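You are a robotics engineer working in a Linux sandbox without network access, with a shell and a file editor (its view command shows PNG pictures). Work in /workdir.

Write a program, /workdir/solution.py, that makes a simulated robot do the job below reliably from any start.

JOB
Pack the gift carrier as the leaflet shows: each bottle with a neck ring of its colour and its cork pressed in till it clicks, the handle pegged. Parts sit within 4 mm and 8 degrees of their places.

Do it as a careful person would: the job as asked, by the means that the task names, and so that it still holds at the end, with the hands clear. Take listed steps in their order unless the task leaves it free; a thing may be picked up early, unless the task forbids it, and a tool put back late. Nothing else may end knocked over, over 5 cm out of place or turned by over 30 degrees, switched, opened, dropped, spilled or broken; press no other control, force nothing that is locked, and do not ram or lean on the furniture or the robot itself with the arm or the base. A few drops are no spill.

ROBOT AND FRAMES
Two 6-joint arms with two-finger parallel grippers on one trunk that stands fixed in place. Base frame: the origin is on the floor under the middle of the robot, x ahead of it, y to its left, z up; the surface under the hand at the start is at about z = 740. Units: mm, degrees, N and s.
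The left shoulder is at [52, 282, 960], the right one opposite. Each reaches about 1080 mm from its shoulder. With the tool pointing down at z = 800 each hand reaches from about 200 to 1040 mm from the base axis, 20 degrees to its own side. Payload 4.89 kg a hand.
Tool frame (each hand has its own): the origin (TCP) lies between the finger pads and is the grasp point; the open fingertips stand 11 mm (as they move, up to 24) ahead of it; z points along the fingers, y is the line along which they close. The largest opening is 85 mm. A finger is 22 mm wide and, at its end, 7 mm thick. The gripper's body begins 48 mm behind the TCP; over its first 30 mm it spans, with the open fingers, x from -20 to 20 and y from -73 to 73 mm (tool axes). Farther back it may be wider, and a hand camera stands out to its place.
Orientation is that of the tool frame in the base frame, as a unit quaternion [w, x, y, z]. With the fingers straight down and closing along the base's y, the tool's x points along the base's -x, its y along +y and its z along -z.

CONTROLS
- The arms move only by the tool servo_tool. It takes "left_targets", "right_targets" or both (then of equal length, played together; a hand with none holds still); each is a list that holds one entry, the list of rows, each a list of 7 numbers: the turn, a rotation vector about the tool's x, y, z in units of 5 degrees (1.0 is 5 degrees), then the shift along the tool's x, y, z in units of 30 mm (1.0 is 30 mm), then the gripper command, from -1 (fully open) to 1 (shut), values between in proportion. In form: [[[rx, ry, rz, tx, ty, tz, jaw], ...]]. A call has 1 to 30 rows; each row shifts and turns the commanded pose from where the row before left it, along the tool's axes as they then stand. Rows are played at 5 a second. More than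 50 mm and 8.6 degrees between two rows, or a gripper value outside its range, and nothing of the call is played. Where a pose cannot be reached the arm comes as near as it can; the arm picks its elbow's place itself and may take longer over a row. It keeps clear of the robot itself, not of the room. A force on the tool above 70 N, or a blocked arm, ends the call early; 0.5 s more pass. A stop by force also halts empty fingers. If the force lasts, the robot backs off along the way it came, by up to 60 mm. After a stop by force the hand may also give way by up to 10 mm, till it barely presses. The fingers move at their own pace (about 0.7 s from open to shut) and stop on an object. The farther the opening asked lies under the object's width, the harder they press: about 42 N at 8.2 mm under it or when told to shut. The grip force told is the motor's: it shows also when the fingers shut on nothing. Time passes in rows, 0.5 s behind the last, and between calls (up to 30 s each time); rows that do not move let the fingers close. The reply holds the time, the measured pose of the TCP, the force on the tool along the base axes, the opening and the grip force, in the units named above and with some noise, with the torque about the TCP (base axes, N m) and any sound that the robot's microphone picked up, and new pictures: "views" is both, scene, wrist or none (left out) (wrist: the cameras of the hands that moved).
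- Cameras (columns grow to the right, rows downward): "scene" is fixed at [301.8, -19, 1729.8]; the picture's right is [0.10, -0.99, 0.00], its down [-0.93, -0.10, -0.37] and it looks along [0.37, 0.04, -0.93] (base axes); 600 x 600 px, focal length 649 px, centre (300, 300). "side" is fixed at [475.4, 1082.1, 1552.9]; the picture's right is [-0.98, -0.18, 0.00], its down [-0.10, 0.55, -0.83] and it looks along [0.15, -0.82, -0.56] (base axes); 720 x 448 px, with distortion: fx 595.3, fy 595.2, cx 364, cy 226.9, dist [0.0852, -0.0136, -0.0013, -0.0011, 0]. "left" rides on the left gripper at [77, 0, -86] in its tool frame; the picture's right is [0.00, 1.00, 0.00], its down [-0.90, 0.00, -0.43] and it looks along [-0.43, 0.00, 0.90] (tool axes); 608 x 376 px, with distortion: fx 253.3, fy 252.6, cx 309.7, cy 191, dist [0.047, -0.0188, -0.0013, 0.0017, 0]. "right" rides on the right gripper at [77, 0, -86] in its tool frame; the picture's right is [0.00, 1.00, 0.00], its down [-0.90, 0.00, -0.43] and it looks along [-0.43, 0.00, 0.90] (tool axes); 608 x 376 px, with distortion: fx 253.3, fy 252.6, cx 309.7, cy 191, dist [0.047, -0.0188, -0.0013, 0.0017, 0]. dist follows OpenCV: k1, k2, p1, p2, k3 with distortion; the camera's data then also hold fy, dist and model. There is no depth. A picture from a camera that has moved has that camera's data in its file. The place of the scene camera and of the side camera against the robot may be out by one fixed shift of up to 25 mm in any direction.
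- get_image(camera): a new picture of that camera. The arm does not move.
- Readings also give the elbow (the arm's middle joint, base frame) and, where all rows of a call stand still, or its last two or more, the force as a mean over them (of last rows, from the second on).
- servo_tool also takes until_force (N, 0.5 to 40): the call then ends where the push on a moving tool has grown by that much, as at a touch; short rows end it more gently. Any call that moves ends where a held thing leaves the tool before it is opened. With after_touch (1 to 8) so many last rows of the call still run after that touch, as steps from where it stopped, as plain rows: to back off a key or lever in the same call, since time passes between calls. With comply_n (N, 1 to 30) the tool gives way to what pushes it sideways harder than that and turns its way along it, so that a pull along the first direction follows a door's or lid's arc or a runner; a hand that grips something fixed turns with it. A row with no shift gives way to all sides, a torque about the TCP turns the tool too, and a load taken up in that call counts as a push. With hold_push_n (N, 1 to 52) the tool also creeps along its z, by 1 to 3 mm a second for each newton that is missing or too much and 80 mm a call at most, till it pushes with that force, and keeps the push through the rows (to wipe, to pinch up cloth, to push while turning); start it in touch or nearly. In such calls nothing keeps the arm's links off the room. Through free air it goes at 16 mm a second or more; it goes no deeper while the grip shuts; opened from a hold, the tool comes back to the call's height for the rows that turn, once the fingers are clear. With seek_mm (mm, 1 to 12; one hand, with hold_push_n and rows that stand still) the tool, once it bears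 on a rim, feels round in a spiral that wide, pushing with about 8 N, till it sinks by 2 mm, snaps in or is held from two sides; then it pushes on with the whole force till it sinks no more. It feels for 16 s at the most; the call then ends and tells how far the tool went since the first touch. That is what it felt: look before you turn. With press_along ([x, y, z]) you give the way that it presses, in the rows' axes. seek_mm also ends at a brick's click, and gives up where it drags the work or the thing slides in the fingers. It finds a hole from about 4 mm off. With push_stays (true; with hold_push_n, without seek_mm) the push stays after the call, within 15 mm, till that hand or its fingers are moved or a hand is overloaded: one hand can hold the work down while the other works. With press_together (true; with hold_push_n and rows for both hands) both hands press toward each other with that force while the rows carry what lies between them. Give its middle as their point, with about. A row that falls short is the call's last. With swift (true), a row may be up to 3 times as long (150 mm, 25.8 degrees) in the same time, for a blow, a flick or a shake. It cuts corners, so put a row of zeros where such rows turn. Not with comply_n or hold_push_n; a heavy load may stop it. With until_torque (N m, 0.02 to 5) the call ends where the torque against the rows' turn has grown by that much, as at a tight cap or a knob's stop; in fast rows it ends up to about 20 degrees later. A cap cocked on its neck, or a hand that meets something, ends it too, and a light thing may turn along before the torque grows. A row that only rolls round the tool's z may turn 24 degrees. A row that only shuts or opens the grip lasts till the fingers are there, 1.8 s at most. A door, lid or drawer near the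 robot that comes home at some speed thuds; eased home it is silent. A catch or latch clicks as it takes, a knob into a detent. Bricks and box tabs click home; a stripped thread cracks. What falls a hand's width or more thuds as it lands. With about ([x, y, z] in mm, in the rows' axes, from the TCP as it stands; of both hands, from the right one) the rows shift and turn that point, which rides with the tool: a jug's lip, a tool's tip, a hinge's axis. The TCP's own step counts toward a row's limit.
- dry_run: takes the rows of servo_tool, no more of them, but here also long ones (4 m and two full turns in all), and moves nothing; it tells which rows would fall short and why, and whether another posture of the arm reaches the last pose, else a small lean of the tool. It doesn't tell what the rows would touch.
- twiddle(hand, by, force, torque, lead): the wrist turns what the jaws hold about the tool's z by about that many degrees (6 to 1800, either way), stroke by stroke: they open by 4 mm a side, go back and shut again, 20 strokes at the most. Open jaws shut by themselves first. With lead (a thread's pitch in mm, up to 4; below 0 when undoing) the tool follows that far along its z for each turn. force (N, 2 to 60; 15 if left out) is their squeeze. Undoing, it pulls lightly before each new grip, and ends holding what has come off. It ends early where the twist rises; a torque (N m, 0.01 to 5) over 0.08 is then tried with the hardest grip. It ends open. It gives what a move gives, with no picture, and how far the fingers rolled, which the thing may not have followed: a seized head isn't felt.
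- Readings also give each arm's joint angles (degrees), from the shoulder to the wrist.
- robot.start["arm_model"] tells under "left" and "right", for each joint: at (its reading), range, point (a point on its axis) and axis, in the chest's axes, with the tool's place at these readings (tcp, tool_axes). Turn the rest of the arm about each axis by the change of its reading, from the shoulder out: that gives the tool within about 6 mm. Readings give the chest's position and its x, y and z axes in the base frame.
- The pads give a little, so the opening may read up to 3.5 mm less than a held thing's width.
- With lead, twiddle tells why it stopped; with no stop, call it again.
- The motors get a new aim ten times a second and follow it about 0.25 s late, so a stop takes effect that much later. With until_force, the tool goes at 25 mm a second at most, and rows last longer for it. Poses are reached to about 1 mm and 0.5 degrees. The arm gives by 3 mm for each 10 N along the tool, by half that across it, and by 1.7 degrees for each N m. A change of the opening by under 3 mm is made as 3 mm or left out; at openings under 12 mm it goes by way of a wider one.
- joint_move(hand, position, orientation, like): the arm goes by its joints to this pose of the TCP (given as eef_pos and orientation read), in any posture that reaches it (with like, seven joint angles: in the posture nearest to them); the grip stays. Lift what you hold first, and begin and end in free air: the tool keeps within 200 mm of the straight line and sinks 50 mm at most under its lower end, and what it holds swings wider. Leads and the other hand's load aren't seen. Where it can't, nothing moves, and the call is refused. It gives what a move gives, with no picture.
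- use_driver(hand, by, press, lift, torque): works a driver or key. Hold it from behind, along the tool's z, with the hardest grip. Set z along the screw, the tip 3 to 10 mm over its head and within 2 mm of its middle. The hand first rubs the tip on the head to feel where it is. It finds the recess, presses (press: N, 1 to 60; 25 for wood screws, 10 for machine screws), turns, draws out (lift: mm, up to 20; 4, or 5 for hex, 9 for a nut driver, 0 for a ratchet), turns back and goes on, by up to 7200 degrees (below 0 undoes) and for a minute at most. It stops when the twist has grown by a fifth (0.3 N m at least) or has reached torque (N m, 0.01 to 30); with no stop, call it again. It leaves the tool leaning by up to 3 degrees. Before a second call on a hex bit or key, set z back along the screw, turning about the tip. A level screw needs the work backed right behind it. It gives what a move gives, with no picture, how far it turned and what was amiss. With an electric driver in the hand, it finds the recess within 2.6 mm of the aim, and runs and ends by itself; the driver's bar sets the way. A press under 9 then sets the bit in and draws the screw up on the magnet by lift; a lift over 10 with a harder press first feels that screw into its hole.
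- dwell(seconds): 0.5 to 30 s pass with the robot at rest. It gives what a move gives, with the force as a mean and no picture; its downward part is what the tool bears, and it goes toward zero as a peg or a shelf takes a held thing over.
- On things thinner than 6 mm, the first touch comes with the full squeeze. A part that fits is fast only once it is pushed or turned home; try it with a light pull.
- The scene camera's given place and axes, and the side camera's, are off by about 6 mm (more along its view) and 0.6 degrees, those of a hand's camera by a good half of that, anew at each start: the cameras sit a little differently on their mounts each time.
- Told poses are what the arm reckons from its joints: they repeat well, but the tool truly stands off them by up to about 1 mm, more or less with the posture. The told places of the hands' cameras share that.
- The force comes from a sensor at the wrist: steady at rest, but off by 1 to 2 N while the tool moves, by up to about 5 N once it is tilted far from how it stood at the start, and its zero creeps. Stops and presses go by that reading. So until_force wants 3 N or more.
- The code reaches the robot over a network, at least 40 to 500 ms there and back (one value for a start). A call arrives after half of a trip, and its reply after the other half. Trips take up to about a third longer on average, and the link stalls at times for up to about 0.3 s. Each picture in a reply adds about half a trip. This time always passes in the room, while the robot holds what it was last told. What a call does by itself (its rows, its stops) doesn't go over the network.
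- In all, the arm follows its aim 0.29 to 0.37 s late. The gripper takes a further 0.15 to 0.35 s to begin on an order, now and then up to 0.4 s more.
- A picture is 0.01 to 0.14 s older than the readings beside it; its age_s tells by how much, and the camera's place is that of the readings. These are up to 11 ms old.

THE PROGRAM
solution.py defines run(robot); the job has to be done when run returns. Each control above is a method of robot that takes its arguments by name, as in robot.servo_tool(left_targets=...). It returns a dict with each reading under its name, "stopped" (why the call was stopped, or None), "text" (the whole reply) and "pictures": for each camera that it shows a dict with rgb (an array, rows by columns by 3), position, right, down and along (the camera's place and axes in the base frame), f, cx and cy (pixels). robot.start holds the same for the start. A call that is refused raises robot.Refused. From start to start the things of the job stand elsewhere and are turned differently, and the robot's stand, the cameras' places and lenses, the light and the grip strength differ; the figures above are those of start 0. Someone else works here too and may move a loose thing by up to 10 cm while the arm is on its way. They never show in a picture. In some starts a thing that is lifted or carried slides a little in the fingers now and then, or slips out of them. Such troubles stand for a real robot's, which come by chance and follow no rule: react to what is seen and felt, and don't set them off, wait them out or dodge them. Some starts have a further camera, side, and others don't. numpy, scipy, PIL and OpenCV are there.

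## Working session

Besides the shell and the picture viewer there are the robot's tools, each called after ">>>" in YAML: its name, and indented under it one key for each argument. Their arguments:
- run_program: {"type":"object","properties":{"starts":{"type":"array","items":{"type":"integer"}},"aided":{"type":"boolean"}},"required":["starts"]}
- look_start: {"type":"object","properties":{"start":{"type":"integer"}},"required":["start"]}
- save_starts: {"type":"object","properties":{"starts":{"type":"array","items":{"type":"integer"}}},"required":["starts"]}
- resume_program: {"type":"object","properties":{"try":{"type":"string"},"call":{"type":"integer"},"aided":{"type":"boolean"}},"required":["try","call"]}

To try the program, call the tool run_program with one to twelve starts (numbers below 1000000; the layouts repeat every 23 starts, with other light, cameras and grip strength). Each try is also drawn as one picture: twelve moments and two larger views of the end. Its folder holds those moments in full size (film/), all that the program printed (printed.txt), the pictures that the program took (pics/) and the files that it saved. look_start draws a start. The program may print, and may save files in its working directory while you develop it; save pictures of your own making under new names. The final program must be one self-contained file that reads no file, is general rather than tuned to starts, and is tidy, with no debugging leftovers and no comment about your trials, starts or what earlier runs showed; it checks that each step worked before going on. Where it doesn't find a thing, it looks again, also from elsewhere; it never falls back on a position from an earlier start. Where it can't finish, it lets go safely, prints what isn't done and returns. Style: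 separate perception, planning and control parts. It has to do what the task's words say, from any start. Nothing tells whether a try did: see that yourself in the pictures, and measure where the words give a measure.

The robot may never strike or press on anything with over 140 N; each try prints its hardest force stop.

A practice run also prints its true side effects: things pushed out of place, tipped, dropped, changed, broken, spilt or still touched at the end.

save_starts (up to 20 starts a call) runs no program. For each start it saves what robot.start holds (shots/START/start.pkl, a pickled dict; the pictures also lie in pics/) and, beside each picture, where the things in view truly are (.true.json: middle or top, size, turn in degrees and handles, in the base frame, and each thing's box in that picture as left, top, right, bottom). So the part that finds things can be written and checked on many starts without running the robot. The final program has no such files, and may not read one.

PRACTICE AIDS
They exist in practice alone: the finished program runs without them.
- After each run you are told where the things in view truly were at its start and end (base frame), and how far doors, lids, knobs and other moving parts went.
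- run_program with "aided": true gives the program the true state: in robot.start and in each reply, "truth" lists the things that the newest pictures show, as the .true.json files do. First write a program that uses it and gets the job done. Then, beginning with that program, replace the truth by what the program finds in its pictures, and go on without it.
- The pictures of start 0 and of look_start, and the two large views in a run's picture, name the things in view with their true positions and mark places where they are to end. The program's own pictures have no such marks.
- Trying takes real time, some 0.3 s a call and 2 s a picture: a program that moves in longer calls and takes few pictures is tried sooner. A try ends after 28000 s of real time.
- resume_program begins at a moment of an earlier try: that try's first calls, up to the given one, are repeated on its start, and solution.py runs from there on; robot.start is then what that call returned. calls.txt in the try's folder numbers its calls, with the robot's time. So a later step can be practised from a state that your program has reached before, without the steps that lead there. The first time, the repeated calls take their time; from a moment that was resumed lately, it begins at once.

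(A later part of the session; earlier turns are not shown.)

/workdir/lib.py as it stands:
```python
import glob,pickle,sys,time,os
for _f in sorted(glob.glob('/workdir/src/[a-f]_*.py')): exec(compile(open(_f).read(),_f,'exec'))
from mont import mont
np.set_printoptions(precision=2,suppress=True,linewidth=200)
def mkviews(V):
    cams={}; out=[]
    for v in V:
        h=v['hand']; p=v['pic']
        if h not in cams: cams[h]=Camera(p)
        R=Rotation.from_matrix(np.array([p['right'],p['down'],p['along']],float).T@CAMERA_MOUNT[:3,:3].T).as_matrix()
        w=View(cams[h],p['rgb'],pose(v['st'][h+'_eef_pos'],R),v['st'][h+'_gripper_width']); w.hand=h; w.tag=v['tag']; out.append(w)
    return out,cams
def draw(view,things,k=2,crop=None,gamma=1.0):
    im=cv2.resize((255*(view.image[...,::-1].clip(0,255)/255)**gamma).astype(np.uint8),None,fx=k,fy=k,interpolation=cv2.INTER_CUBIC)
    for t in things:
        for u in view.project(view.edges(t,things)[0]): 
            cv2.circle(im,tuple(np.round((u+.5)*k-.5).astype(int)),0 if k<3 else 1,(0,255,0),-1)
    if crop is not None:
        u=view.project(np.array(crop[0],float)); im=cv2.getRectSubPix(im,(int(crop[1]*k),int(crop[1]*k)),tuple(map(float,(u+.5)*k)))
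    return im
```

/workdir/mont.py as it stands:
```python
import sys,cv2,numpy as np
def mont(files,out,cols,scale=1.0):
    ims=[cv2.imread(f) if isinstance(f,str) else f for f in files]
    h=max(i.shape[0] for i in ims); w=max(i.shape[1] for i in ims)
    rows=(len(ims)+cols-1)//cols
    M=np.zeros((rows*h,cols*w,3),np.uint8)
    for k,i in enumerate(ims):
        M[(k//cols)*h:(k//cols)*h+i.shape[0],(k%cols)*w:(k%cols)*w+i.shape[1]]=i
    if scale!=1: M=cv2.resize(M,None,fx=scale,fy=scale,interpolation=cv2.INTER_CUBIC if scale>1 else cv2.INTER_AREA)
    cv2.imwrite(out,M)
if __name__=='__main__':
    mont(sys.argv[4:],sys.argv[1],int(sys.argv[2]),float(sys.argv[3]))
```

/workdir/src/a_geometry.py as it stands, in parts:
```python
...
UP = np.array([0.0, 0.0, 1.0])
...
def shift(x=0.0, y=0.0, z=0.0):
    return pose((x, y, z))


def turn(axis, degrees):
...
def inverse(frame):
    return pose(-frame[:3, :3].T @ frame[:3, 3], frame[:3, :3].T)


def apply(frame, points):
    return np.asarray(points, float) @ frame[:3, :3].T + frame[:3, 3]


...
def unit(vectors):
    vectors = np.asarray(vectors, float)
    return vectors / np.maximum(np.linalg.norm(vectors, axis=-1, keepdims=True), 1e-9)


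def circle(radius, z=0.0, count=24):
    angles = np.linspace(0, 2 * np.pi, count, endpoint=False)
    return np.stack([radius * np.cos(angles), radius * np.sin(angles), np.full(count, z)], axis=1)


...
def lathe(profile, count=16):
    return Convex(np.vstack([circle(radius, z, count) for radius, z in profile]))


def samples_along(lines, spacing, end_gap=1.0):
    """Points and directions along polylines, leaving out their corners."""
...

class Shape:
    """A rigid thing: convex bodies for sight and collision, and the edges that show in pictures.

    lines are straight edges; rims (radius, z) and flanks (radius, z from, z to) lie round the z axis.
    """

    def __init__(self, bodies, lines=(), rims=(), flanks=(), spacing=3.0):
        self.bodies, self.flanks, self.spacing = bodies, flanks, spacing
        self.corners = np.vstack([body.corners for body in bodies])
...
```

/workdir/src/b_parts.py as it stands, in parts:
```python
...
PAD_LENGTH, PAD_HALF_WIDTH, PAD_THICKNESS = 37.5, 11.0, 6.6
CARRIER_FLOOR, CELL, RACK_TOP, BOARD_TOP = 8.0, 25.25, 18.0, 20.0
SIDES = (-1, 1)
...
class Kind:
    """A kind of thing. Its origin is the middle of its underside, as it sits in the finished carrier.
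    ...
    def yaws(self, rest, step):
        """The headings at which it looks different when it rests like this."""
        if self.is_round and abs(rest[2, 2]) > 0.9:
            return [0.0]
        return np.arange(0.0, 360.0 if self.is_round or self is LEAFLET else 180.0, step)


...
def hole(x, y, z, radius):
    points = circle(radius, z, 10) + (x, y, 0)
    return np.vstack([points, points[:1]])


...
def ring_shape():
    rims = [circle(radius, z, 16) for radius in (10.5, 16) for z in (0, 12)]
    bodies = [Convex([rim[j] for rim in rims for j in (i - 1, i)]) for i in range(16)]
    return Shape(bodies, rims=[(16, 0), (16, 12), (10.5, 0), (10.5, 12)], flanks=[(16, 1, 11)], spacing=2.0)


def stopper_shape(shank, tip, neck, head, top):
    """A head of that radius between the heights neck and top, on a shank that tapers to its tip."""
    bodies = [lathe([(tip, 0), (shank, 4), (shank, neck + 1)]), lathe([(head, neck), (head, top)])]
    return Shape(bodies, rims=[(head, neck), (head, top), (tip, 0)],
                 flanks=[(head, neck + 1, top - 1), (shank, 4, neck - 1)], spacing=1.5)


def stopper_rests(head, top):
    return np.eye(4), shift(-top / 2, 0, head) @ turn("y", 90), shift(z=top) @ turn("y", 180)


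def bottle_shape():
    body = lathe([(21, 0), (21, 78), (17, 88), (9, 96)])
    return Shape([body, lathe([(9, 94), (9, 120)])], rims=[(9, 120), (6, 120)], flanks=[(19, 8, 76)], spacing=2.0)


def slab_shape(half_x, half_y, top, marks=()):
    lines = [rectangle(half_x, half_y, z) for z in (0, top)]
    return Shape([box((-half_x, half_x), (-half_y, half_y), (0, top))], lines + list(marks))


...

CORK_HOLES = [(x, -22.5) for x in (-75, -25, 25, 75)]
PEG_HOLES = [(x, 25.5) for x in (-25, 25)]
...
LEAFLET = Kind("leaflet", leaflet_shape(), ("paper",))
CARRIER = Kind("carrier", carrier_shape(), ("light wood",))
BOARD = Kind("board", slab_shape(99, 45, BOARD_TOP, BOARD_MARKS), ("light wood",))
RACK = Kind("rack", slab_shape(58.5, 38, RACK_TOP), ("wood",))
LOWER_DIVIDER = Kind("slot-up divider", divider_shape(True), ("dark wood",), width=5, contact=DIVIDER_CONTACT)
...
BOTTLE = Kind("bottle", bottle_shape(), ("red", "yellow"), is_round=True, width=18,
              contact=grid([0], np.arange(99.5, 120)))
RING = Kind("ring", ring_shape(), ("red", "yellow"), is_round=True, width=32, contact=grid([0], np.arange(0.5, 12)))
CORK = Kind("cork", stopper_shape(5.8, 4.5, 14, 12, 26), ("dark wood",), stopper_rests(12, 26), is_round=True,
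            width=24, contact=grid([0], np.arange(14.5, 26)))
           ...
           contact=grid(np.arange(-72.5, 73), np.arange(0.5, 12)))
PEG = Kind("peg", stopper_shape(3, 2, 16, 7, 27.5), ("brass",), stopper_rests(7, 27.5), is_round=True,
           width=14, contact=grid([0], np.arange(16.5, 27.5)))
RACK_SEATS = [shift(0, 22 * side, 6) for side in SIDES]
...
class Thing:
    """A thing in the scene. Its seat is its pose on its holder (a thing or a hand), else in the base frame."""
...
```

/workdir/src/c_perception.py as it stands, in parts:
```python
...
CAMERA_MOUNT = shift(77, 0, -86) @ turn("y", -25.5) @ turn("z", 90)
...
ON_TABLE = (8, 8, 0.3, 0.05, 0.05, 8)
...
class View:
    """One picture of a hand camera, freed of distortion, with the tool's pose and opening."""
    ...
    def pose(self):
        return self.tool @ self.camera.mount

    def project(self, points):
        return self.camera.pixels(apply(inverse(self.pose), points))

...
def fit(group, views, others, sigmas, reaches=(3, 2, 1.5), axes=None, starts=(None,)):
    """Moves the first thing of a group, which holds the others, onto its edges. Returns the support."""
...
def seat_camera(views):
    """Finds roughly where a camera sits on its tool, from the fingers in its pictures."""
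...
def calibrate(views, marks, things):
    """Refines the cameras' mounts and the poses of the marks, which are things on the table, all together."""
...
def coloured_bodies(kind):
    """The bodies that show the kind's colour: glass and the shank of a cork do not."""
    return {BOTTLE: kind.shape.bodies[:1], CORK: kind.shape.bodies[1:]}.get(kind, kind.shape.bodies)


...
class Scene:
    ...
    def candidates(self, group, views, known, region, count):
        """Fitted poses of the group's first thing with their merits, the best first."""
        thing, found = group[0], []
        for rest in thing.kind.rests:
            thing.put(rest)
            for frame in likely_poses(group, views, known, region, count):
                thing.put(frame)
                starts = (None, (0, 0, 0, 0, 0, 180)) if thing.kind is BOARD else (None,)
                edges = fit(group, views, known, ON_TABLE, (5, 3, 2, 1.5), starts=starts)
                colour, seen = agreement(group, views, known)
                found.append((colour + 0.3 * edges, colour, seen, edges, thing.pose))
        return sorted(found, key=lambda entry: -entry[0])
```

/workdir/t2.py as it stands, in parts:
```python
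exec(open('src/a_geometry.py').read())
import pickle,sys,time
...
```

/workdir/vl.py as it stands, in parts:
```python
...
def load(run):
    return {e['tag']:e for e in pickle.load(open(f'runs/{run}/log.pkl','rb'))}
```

View /workdir/v/a.png

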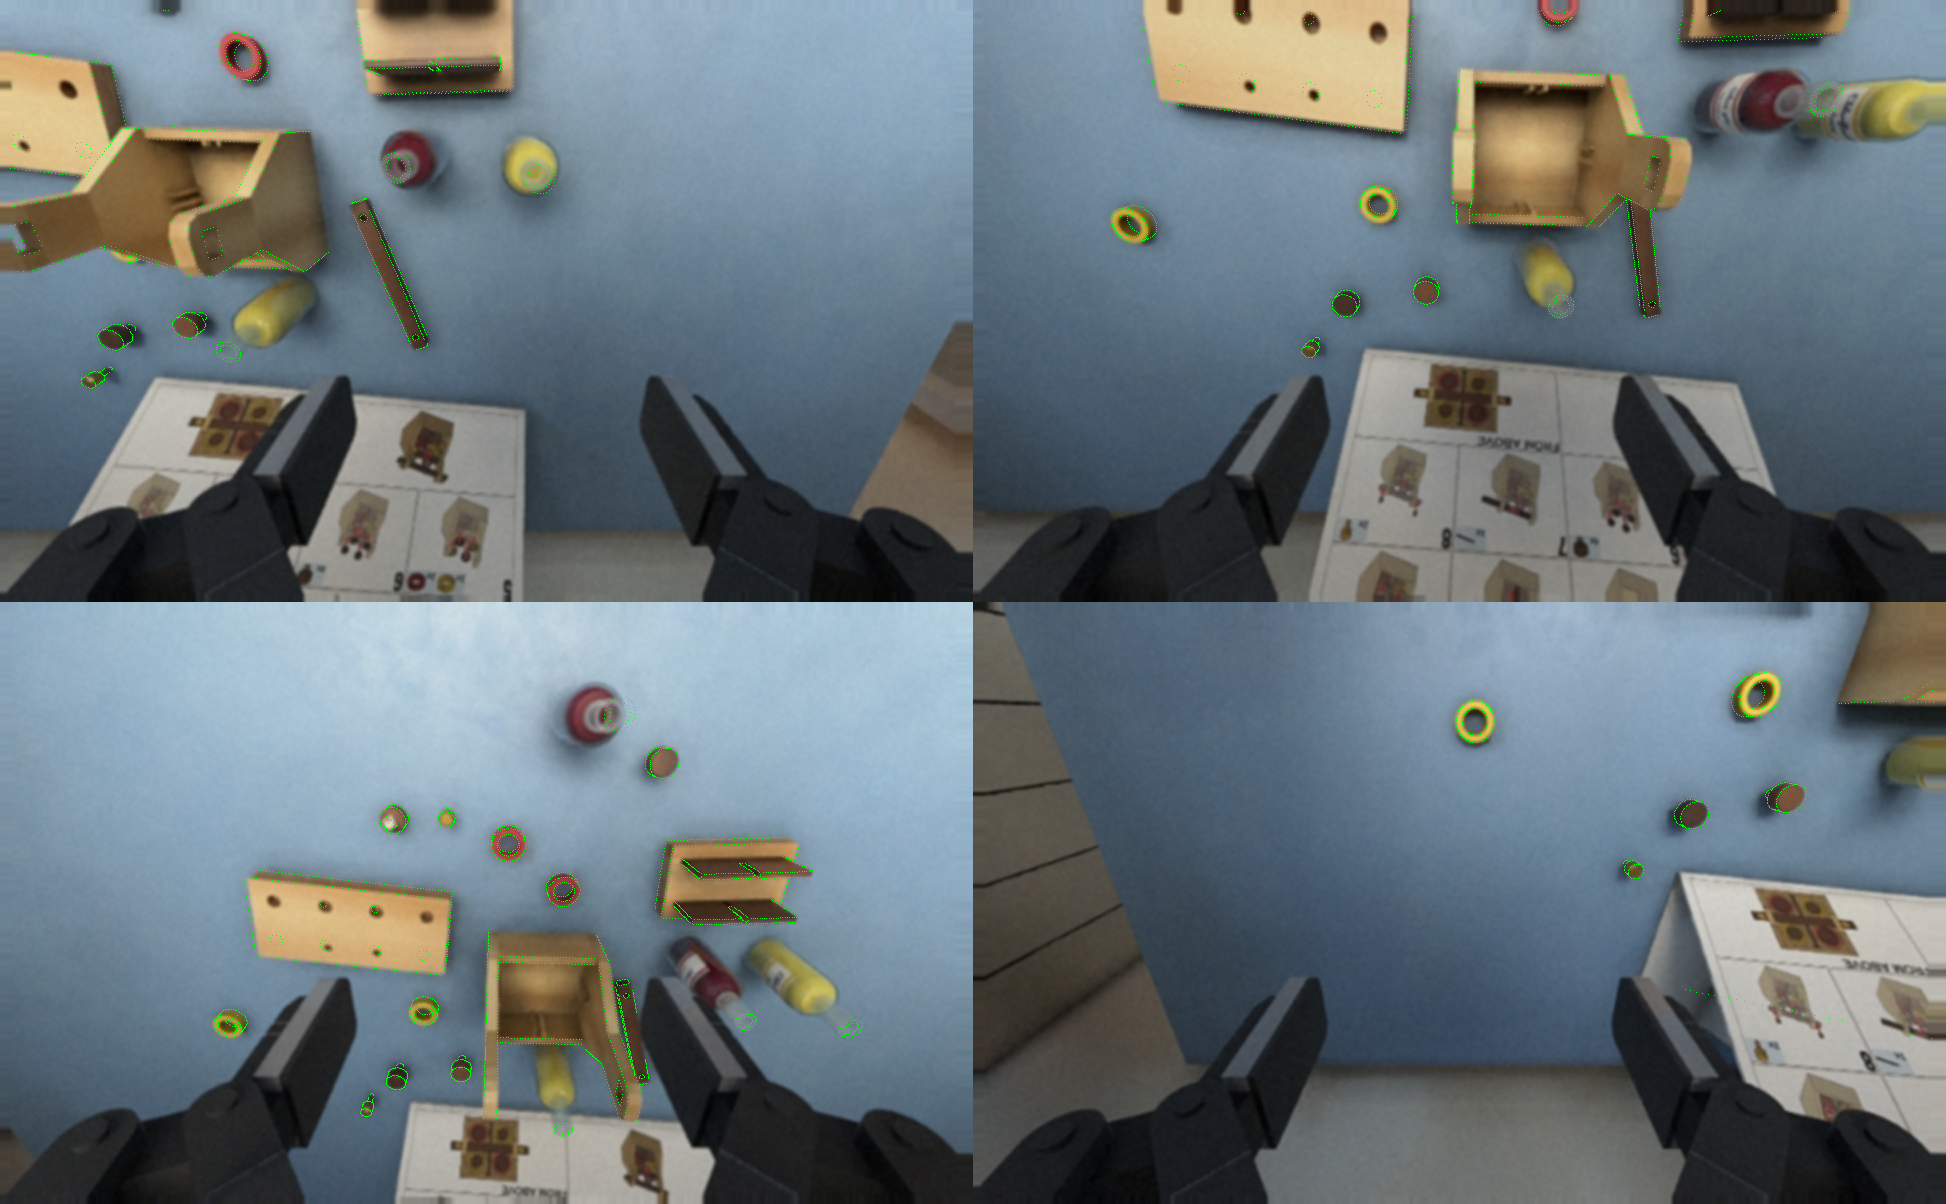

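```bash
cd /workdir && python3 - <<'E'
p='src/a_geometry.py'; s=open(p).read()
i=s.index('class Shape:')
s=s[:i]+'''def wall_surface(profile, spacing):
    """Points and outward normals of a wall round the z axis, a row for each step up its profile (radius, z)."""
    points, directions = samples_along([[(radius, 0, z) for radius, z in profile]], spacing, 0.0)
    spins = Rotation.from_euler("z", np.arange(0, 360, 4)[:, None], degrees=True).as_matrix()
    return [np.einsum("sij,pj->psi", spins, vectors) for vectors in (points, np.cross((0, 1, 0), directions))]


class Shape:
    """A rigid thing: opaque convex bodies, solids (if more than those is in the way), and visible edges.

    lines are straight edges; rims (radius, z) and walls (profiles of radius, z) lie round the z axis.
    """

    def __init__(self, bodies, lines=(), rims=(), walls=(), solids=None, spacing=3.0):
        self.bodies, self.solids = bodies, solids or bodies
        self.corners = np.vstack([body.corners for body in self.solids])
        self.middle = (self.corners.min(axis=0) + self.corners.max(axis=0)) / 2
        self.radius = np.linalg.norm(self.corners - self.middle, axis=1).max()
        self.walls = [wall_surface(profile, spacing) for profile in walls]
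        self.points, self.directions = samples_along(lines, spacing)
        for radius, z in rims:
            points = circle(radius, z, max(12, int(2 * np.pi * radius / spacing)))
            self.points = np.vstack([self.points, points])
            self.directions = np.vstack([self.directions, unit(np.cross(UP, points))])

    def hides(self, points, eye, margin=-0.35):
        return np.any([body.hides(points, eye, margin) for body in self.bodies], axis=0)

    def edges(self, eye):
        """The edge points, and their directions, that can be seen from the eye."""
        points, directions = [self.points], [self.directions]
        for surface, normals in self.walls:
            facing = ((eye - surface) * normals).sum(axis=2) > 0
            outline = facing != np.roll(facing, 1, axis=1)
            outline[1:, ::2] |= (facing[1:] != facing[:-1])[:, ::2]
            points.append(surface[outline])
            directions.append(unit(np.cross(normals[outline], eye - surface[outline])))
        points, directions = np.vstack(points), np.vstack(directions)
        seen = ~self.hides(points, eye)
        return points[seen], directions[seen]
'''
open(p,'w').write(s)
p='src/b_parts.py'; s=open(p).read()
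s=s.replace("flanks=[(16, 1, 11)]","walls=[[(16, 1), (16, 11)]]")
s=s.replace("flanks=[(head, neck + 1, top - 1), (shank, 4, neck - 1)], spacing=1.5)","walls=[[(head, neck + 1), (head, top - 1)], [(shank, 4), (shank, neck - 1)]], spacing=1.5)")
s=s.replace('''    body = lathe([(21, 0), (21, 78), (17, 88), (9, 96)])
    return Shape([body, lathe([(9, 94), (9, 120)])], rims=[(9, 120), (6, 120)], flanks=[(19, 8, 76)], spacing=2.0)
''','''    """The drink inside and the rim of the mouth show; the rest of the glass hardly does."""
    drink = [(19.4, 5), (19.4, 68), (19.1, 73), (18.2, 77.5), (16.5, 81.5), (14, 85)]
    glass = [lathe([(21, 0), (21, 78), (17, 88), (9, 96)]), lathe([(9, 94), (9, 120)])]
    return Shape([lathe(drink)], rims=[(9, 120), (6, 120)], walls=[drink], solids=glass, spacing=2.0)
''')
s=s.replace('''        if self.is_round and abs(rest[2, 2]) > 0.9:
            return [0.0]
        return np.arange(0.0, 360.0 if self.is_round or self is LEAFLET else 180.0, step)
''','''        if self.is_round:
            return [0.0] if abs(rest[2, 2]) > 0.9 else np.arange(0.0, 360.0, step)
        return np.arange(-90.0, 90.0, step)
''')
s=s.replace('''("light wood",))
RACK =''','''("light wood",), (np.eye(4), turn("z", 180)))
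RACK =''')
open(p,'w').write(s)
p='src/c_perception.py'; s=open(p).read()
s=s.replace('''                starts = (None, (0, 0, 0, 0, 0, 180)) if thing.kind is BOARD else (None,)
                edges = fit(group, views, known, ON_TABLE, (5, 3, 2, 1.5), starts=starts)
''','''                edges = fit(group, views, known, ON_TABLE, (5, 3, 2, 1.5))
''')
s=s.replace('''    """The bodies that show the kind's colour: glass and the shank of a cork do not."""
    return {BOTTLE: kind.shape.bodies[:1], CORK: kind.shape.bodies[1:]}.get(kind, kind.shape.bodies)''','''    """The bodies that show the kind's colour: the shank of a cork does not."""
    return kind.shape.bodies[1:] if kind is CORK else kind.shape.bodies''')
open(p,'w').write(s)
E
cat > t9.py <<'E'
from lib import *
import t8
vs,cams=mkviews(pickle.load(open('runs/007_start0/views.pkl','rb')))
for h in cams: seat_camera([v for v in vs if v.hand==h][:2])
C=Thing(CARRIER,'light wood',shift(710,109,740)@turn('z',-91)); B=Thing(BOARD,'light wood',shift(642,-88,740)@turn('z',-95))
calibrate(vs,[C,B],[C,B]); calibrate(vs,[C,B],[C,B]); print(C.pose[:3,3],B.pose[:3,3])
X=[]
for r in('003','004'):
    for e in pickle.load(open(f'runs/{r}_start0/log.pkl','rb')):
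        if e['cam'] in cams:
            p=e['pic']; T=pose(p['position'],Rotation.from_matrix(np.array([p['right'],p['down'],p['along']],float).T).as_matrix())@inverse(CAMERA_MOUNT)@shift(0,0,-1.2 if e['cam']=='left' else 0.3)
            v=View(cams[e['cam']],p['rgb'],T,85.3); v.tag=e['tag']; X.append(v)
if __name__=='__main__':
    o=[]
    for c,col in(((444,125),'red'),((674,267),'red'),((679,355),'yellow'),((809,126),'yellow')):
        t=Thing(BOTTLE,col,shift(*c,740)); W=[v for v in vs+X if np.all(np.abs(v.project(t.middle+[0,0,30])-(304,150))<(250,110)) and np.linalg.norm(v.pose[:3,3]-t.middle)<400]
        W.sort(key=lambda v:np.linalg.norm(v.pose[:3,3]-t.middle))
        print(fit([t],W,[C],ON_TABLE),t.pose[:3,3])
        o+=[draw(v,[t],3,(t.middle+[0,0,30],120),.8) for v in W[:5]]
    mont(o,'v/a.png',5)
E
python3 t9.py
```

```text
[709.95 108.86 739.86] [640.31 -88.27 739.34]
0.45536668820977927 [444.39 125.15 740.23]
0.4346452496571593 [673.96 266.83 740.12]
0.40519123686637015 [678.65 354.83 740.09]
0.4855434804464173 [809.05 126.21 740.3 ]
```

View /workdir/v/a.png

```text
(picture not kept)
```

```bash
cd /workdir && cat > t10.py <<'E'
from t9 import *
def scan(things,rs,zs,dmax=330):
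    S=np.zeros((len(zs),len(rs))); N=S.copy()
    for t in things:
        W=[v for v in vs+X if np.all(np.abs(v.project(t.middle)-(304,140))<(250,100)) and np.linalg.norm(v.pose[:3,3]-t.middle)<dmax and apply(inverse(v.pose),t.middle)[2]>50]
        if not W: continue
        fit([t],W,[C],ON_TABLE)
        for v in W:
            if C.kind.shape.hides(apply(inverse(C.pose),[t.middle]),apply(inverse(C.pose),v.pose[:3,3]))[0]: continue
            gx=cv2.Sobel(v.image,-1,1,0)/8; gy=cv2.Sobel(v.image,-1,0,1)/8
            c=circle(1,0,60); P=c[None,None]*rs[None,:,None,None]+UP*zs[:,None,None,None]; P=apply(t.pose,P)
            u=v.project(P); d=unit(v.project(P+np.cross(UP,c)@t.pose[:3,:3].T*.2)-u); m=u.reshape(len(zs),-1,2).astype(np.float32)
            g=np.linalg.norm(cv2.remap(gx,m,None,cv2.INTER_LINEAR).reshape(*u.shape[:3],3)*-d[...,1:]+cv2.remap(gy,m,None,cv2.INTER_LINEAR).reshape(*u.shape[:3],3)*d[...,:1],axis=-1)
            S+=np.sqrt(g).mean(-1); N+=1
    S/=N; pk=(S==ndimage.maximum_filter(S,7)); o=np.argsort(-S[pk])[:7]; R,Z=np.meshgrid(rs,zs)
    print(things[0],N.max(),[(float(r.round(1)),float(z.round(1)),float(s.round(2))) for r,z,s in zip(R[pk][o],Z[pk][o],S[pk][o])]); 
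    return cv2.resize(cv2.applyColorMap((255*(S-S.min())/np.ptp(S)).astype(np.uint8)[::-1],cv2.COLORMAP_JET),None,fx=3,fy=3)
o=[scan([Thing(BOTTLE,col,shift(*c,740)) for c,col in(((444,125),'red'),((674,267),'red'),((679,355),'yellow'),((809,126),'yellow'))],np.arange(3,24,.2),np.arange(65,126,.4)),
scan([Thing(RING,'red',shift(*c,740)) for c in((554,72),(602,127),(758,-23),(778,-256))],np.arange(6,20,.1),np.arange(-3,16,.2)),
scan([Thing(CORK,'dark wood',shift(*c,740)) for c in((838,18),(479,200),(853,-62))],np.arange(2,16,.1),np.arange(-3,30,.2)),
scan([Thing(CORK,'dark wood',shift(532,-36,740)@CORK.rests[2])],np.arange(2,16,.1),np.arange(-3,30,.2)),
scan([Thing(PEG,'brass',shift(*c,740)) for c in((905,-105),(527,16))],np.arange(1,10,.1),np.arange(-3,31,.2),230)]
mont(o,'v/a.png',5)
# board and rack dimensions
import itertools as it
from scipy.optimize import minimize
for name,t,mk,d0 in (('board',B,lambda d:slab_shape(*d[:3],[hole(x*d[3],d[4],d[2],d[5]) for x in(-3,-1,1,3)]+[hole(x*d[3],d[6],d[2],d[7]) for x in(-1,1)]),[99,45,20,25,-22.5,6.5,25.5,3.7]),
                     ('rack',Thing(RACK,'wood',shift(589,284,740)@turn('z',-88)),lambda d:slab_shape(*d),[58.5,38,18])):
    D=[Thing(LOWER_DIVIDER,'',s,t) for s in RACK_SEATS] if name=='rack' else []
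    W=[v for v in vs+X if np.all(np.abs(v.project(t.middle)-(304,140))<(250,110)) and np.linalg.norm(v.pose[:3,3]-t.middle)<430]
    d=np.array(d0,float)
    def sc(d):
        t.kind=Kind('x',mk(d),('a',)); return fit([t],W,[C]+D,(8,8,.01,.01,.01,8),(2,1.5))
    best=sc(d)
    for st in(1,.5,.25):
        for rep in range(2):
            for k in range(len(d)):
                for sg in(-1,1):
                    e=d.copy(); e[k]+=sg*st; s_=sc(e)
                    if s_>best: best,d=s_,e
    print(name,d,best,t.pose[:3,3],len(W))
E
python3 t10.py
```

```text
[709.95 108.86 739.86] [640.31 -88.27 739.34]
red bottle 22.0 [(18.8, 77.0, 3.57), (20.0, 71.0, 3.47), (9.4, 90.6, 3.45), (21.2, 65.0, 3.27), (8.8, 120.2, 3.09), (15.2, 85.4, 3.04), (14.0, 97.0, 2.63)]
red ring 24.0 [(10.3, 11.8, 6.36), (15.8, 11.4, 5.89), (16.9, 4.2, 5.27), (9.7, 2.8, 4.82), (12.8, -2.0, 4.69), (11.3, -2.6, 4.66)]
cork 4.0 [(12.0, 25.4, 4.82), (11.8, 15.4, 3.43), (3.6, -0.4, 3.27), (5.1, 1.2, 3.23), (2.0, -2.4, 3.1), (10.8, 4.6, 2.77), (10.2, 7.4, 2.71)]
cork 3.0 [(5.7, 2.0, 5.05), (4.7, -0.4, 4.84), (12.0, 14.2, 4.75), (3.4, 5.2, 4.18), (3.1, -2.4, 4.18), (5.9, 5.8, 4.1), (12.2, 23.8, 4.03)]
peg 4.0 [(6.9, 26.4, 5.4), (7.4, 17.6, 4.17), (1.0, 30.8, 4.01), (3.0, 2.2, 3.88), (1.0, -1.2, 3.7), (1.0, 23.2, 3.56), (3.3, 6.4, 3.51)]
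board [ 97.5   44.    21.25  25.   -22.25   6.5   25.5    3.7 ] 0.7748910243326618 [640.63 -86.75 739.44] 14
rack [58.  38.  17.5] 0.7291059910330573 [589.14 283.95 739.99] 15
```

View /workdir/v/a.png

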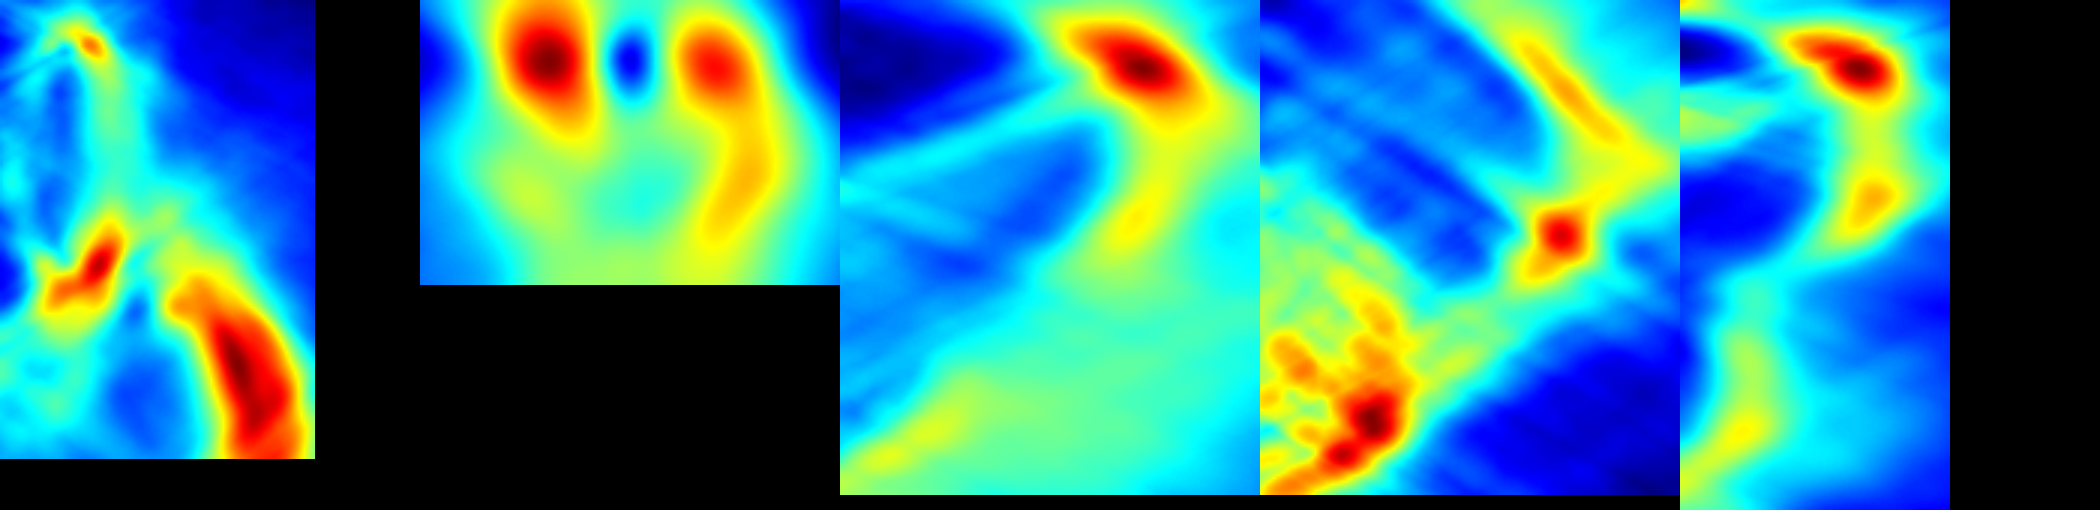

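```bash
cd /workdir && python3 - <<'E'
p='src/b_parts.py'; s=open(p).read()
s=s.replace("glass = [lathe([(21, 0), (21, 78), (17, 88), (9, 96)]), lathe([(9, 94), (9, 120)])]","glass = [lathe([(21, 0), (21, 76), (16.5, 86), (9, 91)]), lathe([(9, 89), (9, 120)])]")
s=s.replace("rims=[(9, 120), (6, 120)], walls=[drink]","rims=[(9.2, 90.4), (8.9, 120), (6, 120)], walls=[drink]")
s=s.replace("np.arange(99.5, 120)","np.arange(94.5, 120)")
s=s.replace("8.0, 25.25, 18.0, 20.0","8.0, 25.25, 17.5, 21.0").replace("slab_shape(99, 45,","slab_shape(97.5, 44,").replace("slab_shape(58.5, 38,","slab_shape(58, 38,").replace("(x, -22.5) for","(x, -22.25) for")
s=s.replace("stopper_shape(3, 2, 16, 7, 27.5), (\"brass\",), stopper_rests(7, 27.5)","stopper_shape(3, 2, 16.5, 7, 27), (\"brass\",), stopper_rests(7, 27)").replace("np.arange(16.5, 27.5)","np.arange(17, 27)")
open(p,'w').write(s)
E
cat dev/e4.py; head -c 3500 runs/006_start0/printed.txt
```

```text
def run(robot):
    b=Bot(robot); h='left'; rng=np.random.default_rng(0); rec=[]
    p,R=b.pose(h); R=down(0)
    def step(p1,R1,tag,**k):
        nonlocal p,R
        b.play(h,b.rows(p,R,p1,R1,-1,**k)); p,R=p1,R1
        o=robot.dwell(seconds=0.5)
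        rec.append((tag,p,R,dict(b.st),o))
    P0=np.array([720,200,1020.])
    for i in range(14): step(P0+rng.uniform(-60,60,3),down(rng.uniform(-40,40),rng.uniform(-15,15)),'big')
    step(P0,down(0),'big')
    for i in range(14): step(p+[0.2,0,0],R,'x+')
    for i in range(8): step(p-[0.2,0,0],R,'x-')
    for i in range(10): step(p,Rz(0.1)@R,'yaw+')
    for i in range(8): step(p-[0,0,2],R,'z-')
    for i in range(8): step(p-[0,2,0],R,'y-')
    pickle.dump(rec,open('rec.pkl','wb'))
```

```bash
cd /workdir && python3 - <<'E'
import pickle,numpy as np
np.set_printoptions(precision=2,suppress=True,linewidth=200)
rec=pickle.load(open('runs/006_start0/rec.pkl','rb'))
for tag,p,R,a,o in rec[6:38]+rec[47:52]: print(tag,p,np.array(o['left_eef_pos']),np.array(a['left_eef_pos'])-o['left_eef_pos'])
E
```

```text
big [742.61 186.67 976.21] [743.4 187.1 976.5] [ 0.  -0.2  0.2]
big [ 697.23  198.3  1066.74] [ 697.9  199.  1066.8] [-0.2  0.3 -0.1]
big [ 728.58  178.62 1031.32] [ 728.7  179.  1031.3] [ 0.3 -0.2  0.1]
big [ 766.83  167.26 1034.78] [ 767.2  167.9 1035. ] [-0.2  0.   0.2]
big [ 754.45  168.72 1065.18] [ 755.1  169.2 1065.4] [ 0.3  0.  -0.5]
big [ 678.03  194.04 1055.56] [ 678.3  194.4 1055.8] [-0.4  0.   0.2]
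big [708.55 163.82 970.89] [708.7 163.9 970.9] [ 0.4 -0.3  0. ]
big [ 740.64  163.94 1073.05] [ 740.8  164.1 1073.2] [ 0.4  0.3 -0.1]
big [ 720.  200. 1020.] [ 720.3  199.7 1020. ] [ 0.   0.1 -0.1]
x+ [ 720.2  200.  1020. ] [ 720.3  199.7 1020. ] [0. 0. 0.]
x+ [ 720.4  200.  1020. ] [ 721.5  200.1 1020. ] [0.  0.  0.1]
x+ [ 720.6  200.  1020. ] [ 721.5  200.1 1020. ] [0. 0. 0.]
x+ [ 720.8  200.  1020. ] [ 721.5  200.1 1020. ] [0. 0. 0.]
x+ [ 721.  200. 1020.] [ 721.5  200.1 1020. ] [0. 0. 0.]
x+ [ 721.2  200.  1020. ] [ 721.5  200.1 1020. ] [0. 0. 0.]
x+ [ 721.4  200.  1020. ] [ 722.4  199.8 1019.9] [0.  0.  0.1]
x+ [ 721.6  200.  1020. ] [ 722.4  199.8 1019.9] [0. 0. 0.]
x+ [ 721.8  200.  1020. ] [ 722.4  199.8 1019.9] [0. 0. 0.]
x+ [ 722.  200. 1020.] [ 722.4  199.8 1019.9] [0. 0. 0.]
x+ [ 722.2  200.  1020. ] [ 722.4  199.8 1019.9] [0. 0. 0.]
x+ [ 722.4  200.  1020. ] [ 723.2  200.1 1020.1] [0. 0. 0.]
x+ [ 722.6  200.  1020. ] [ 723.2  200.1 1020.1] [ 0.   0.  -0.1]
x+ [ 722.8  200.  1020. ] [ 723.2  200.1 1020. ] [0.  0.  0.1]
x- [ 722.6  200.  1020. ] [ 723.2  200.1 1020. ] [0.  0.  0.1]
x- [ 722.4  200.  1020. ] [ 723.2  200.1 1020. ] [0. 0. 0.]
x- [ 722.2  200.  1020. ] [ 723.2  200.1 1020. ] [0. 0. 0.]
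x- [ 722.  200. 1020.] [ 722.2  200.1 1019.9] [-0.1 -0.1  0.1]
x- [ 721.8  200.  1020. ] [ 722.2  200.1 1020. ] [ 0.   0.  -0.1]
x- [ 721.6  200.  1020. ] [ 722.2  200.1 1020. ] [0. 0. 0.]
x- [ 721.4  200.  1020. ] [ 722.2  200.  1020. ] [0.  0.1 0. ]
x- [ 721.2  200.  1020. ] [ 722.2  200.1 1020. ] [ 0.  -0.1  0. ]
yaw+ [ 721.2  200.  1020. ] [ 722.2  200.1 1020. ] [ 0.  -0.1  0. ]
z- [ 721.2  200.  1018. ] [ 721.2  199.7 1018.1] [ 0.   0.  -0.1]
z- [ 721.2  200.  1016. ] [ 722.   199.8 1016.1] [ 0.  -0.1  0.1]
z- [ 721.2  200.  1014. ] [ 721.8  199.9 1014.3] [ 0.   0.  -0.1]
z- [ 721.2  200.  1012. ] [ 721.9  199.6 1012.1] [0. 0. 0.]
z- [ 721.2  200.  1010. ] [ 722.   200.  1010.1] [ 0.   0.  -0.1]
```

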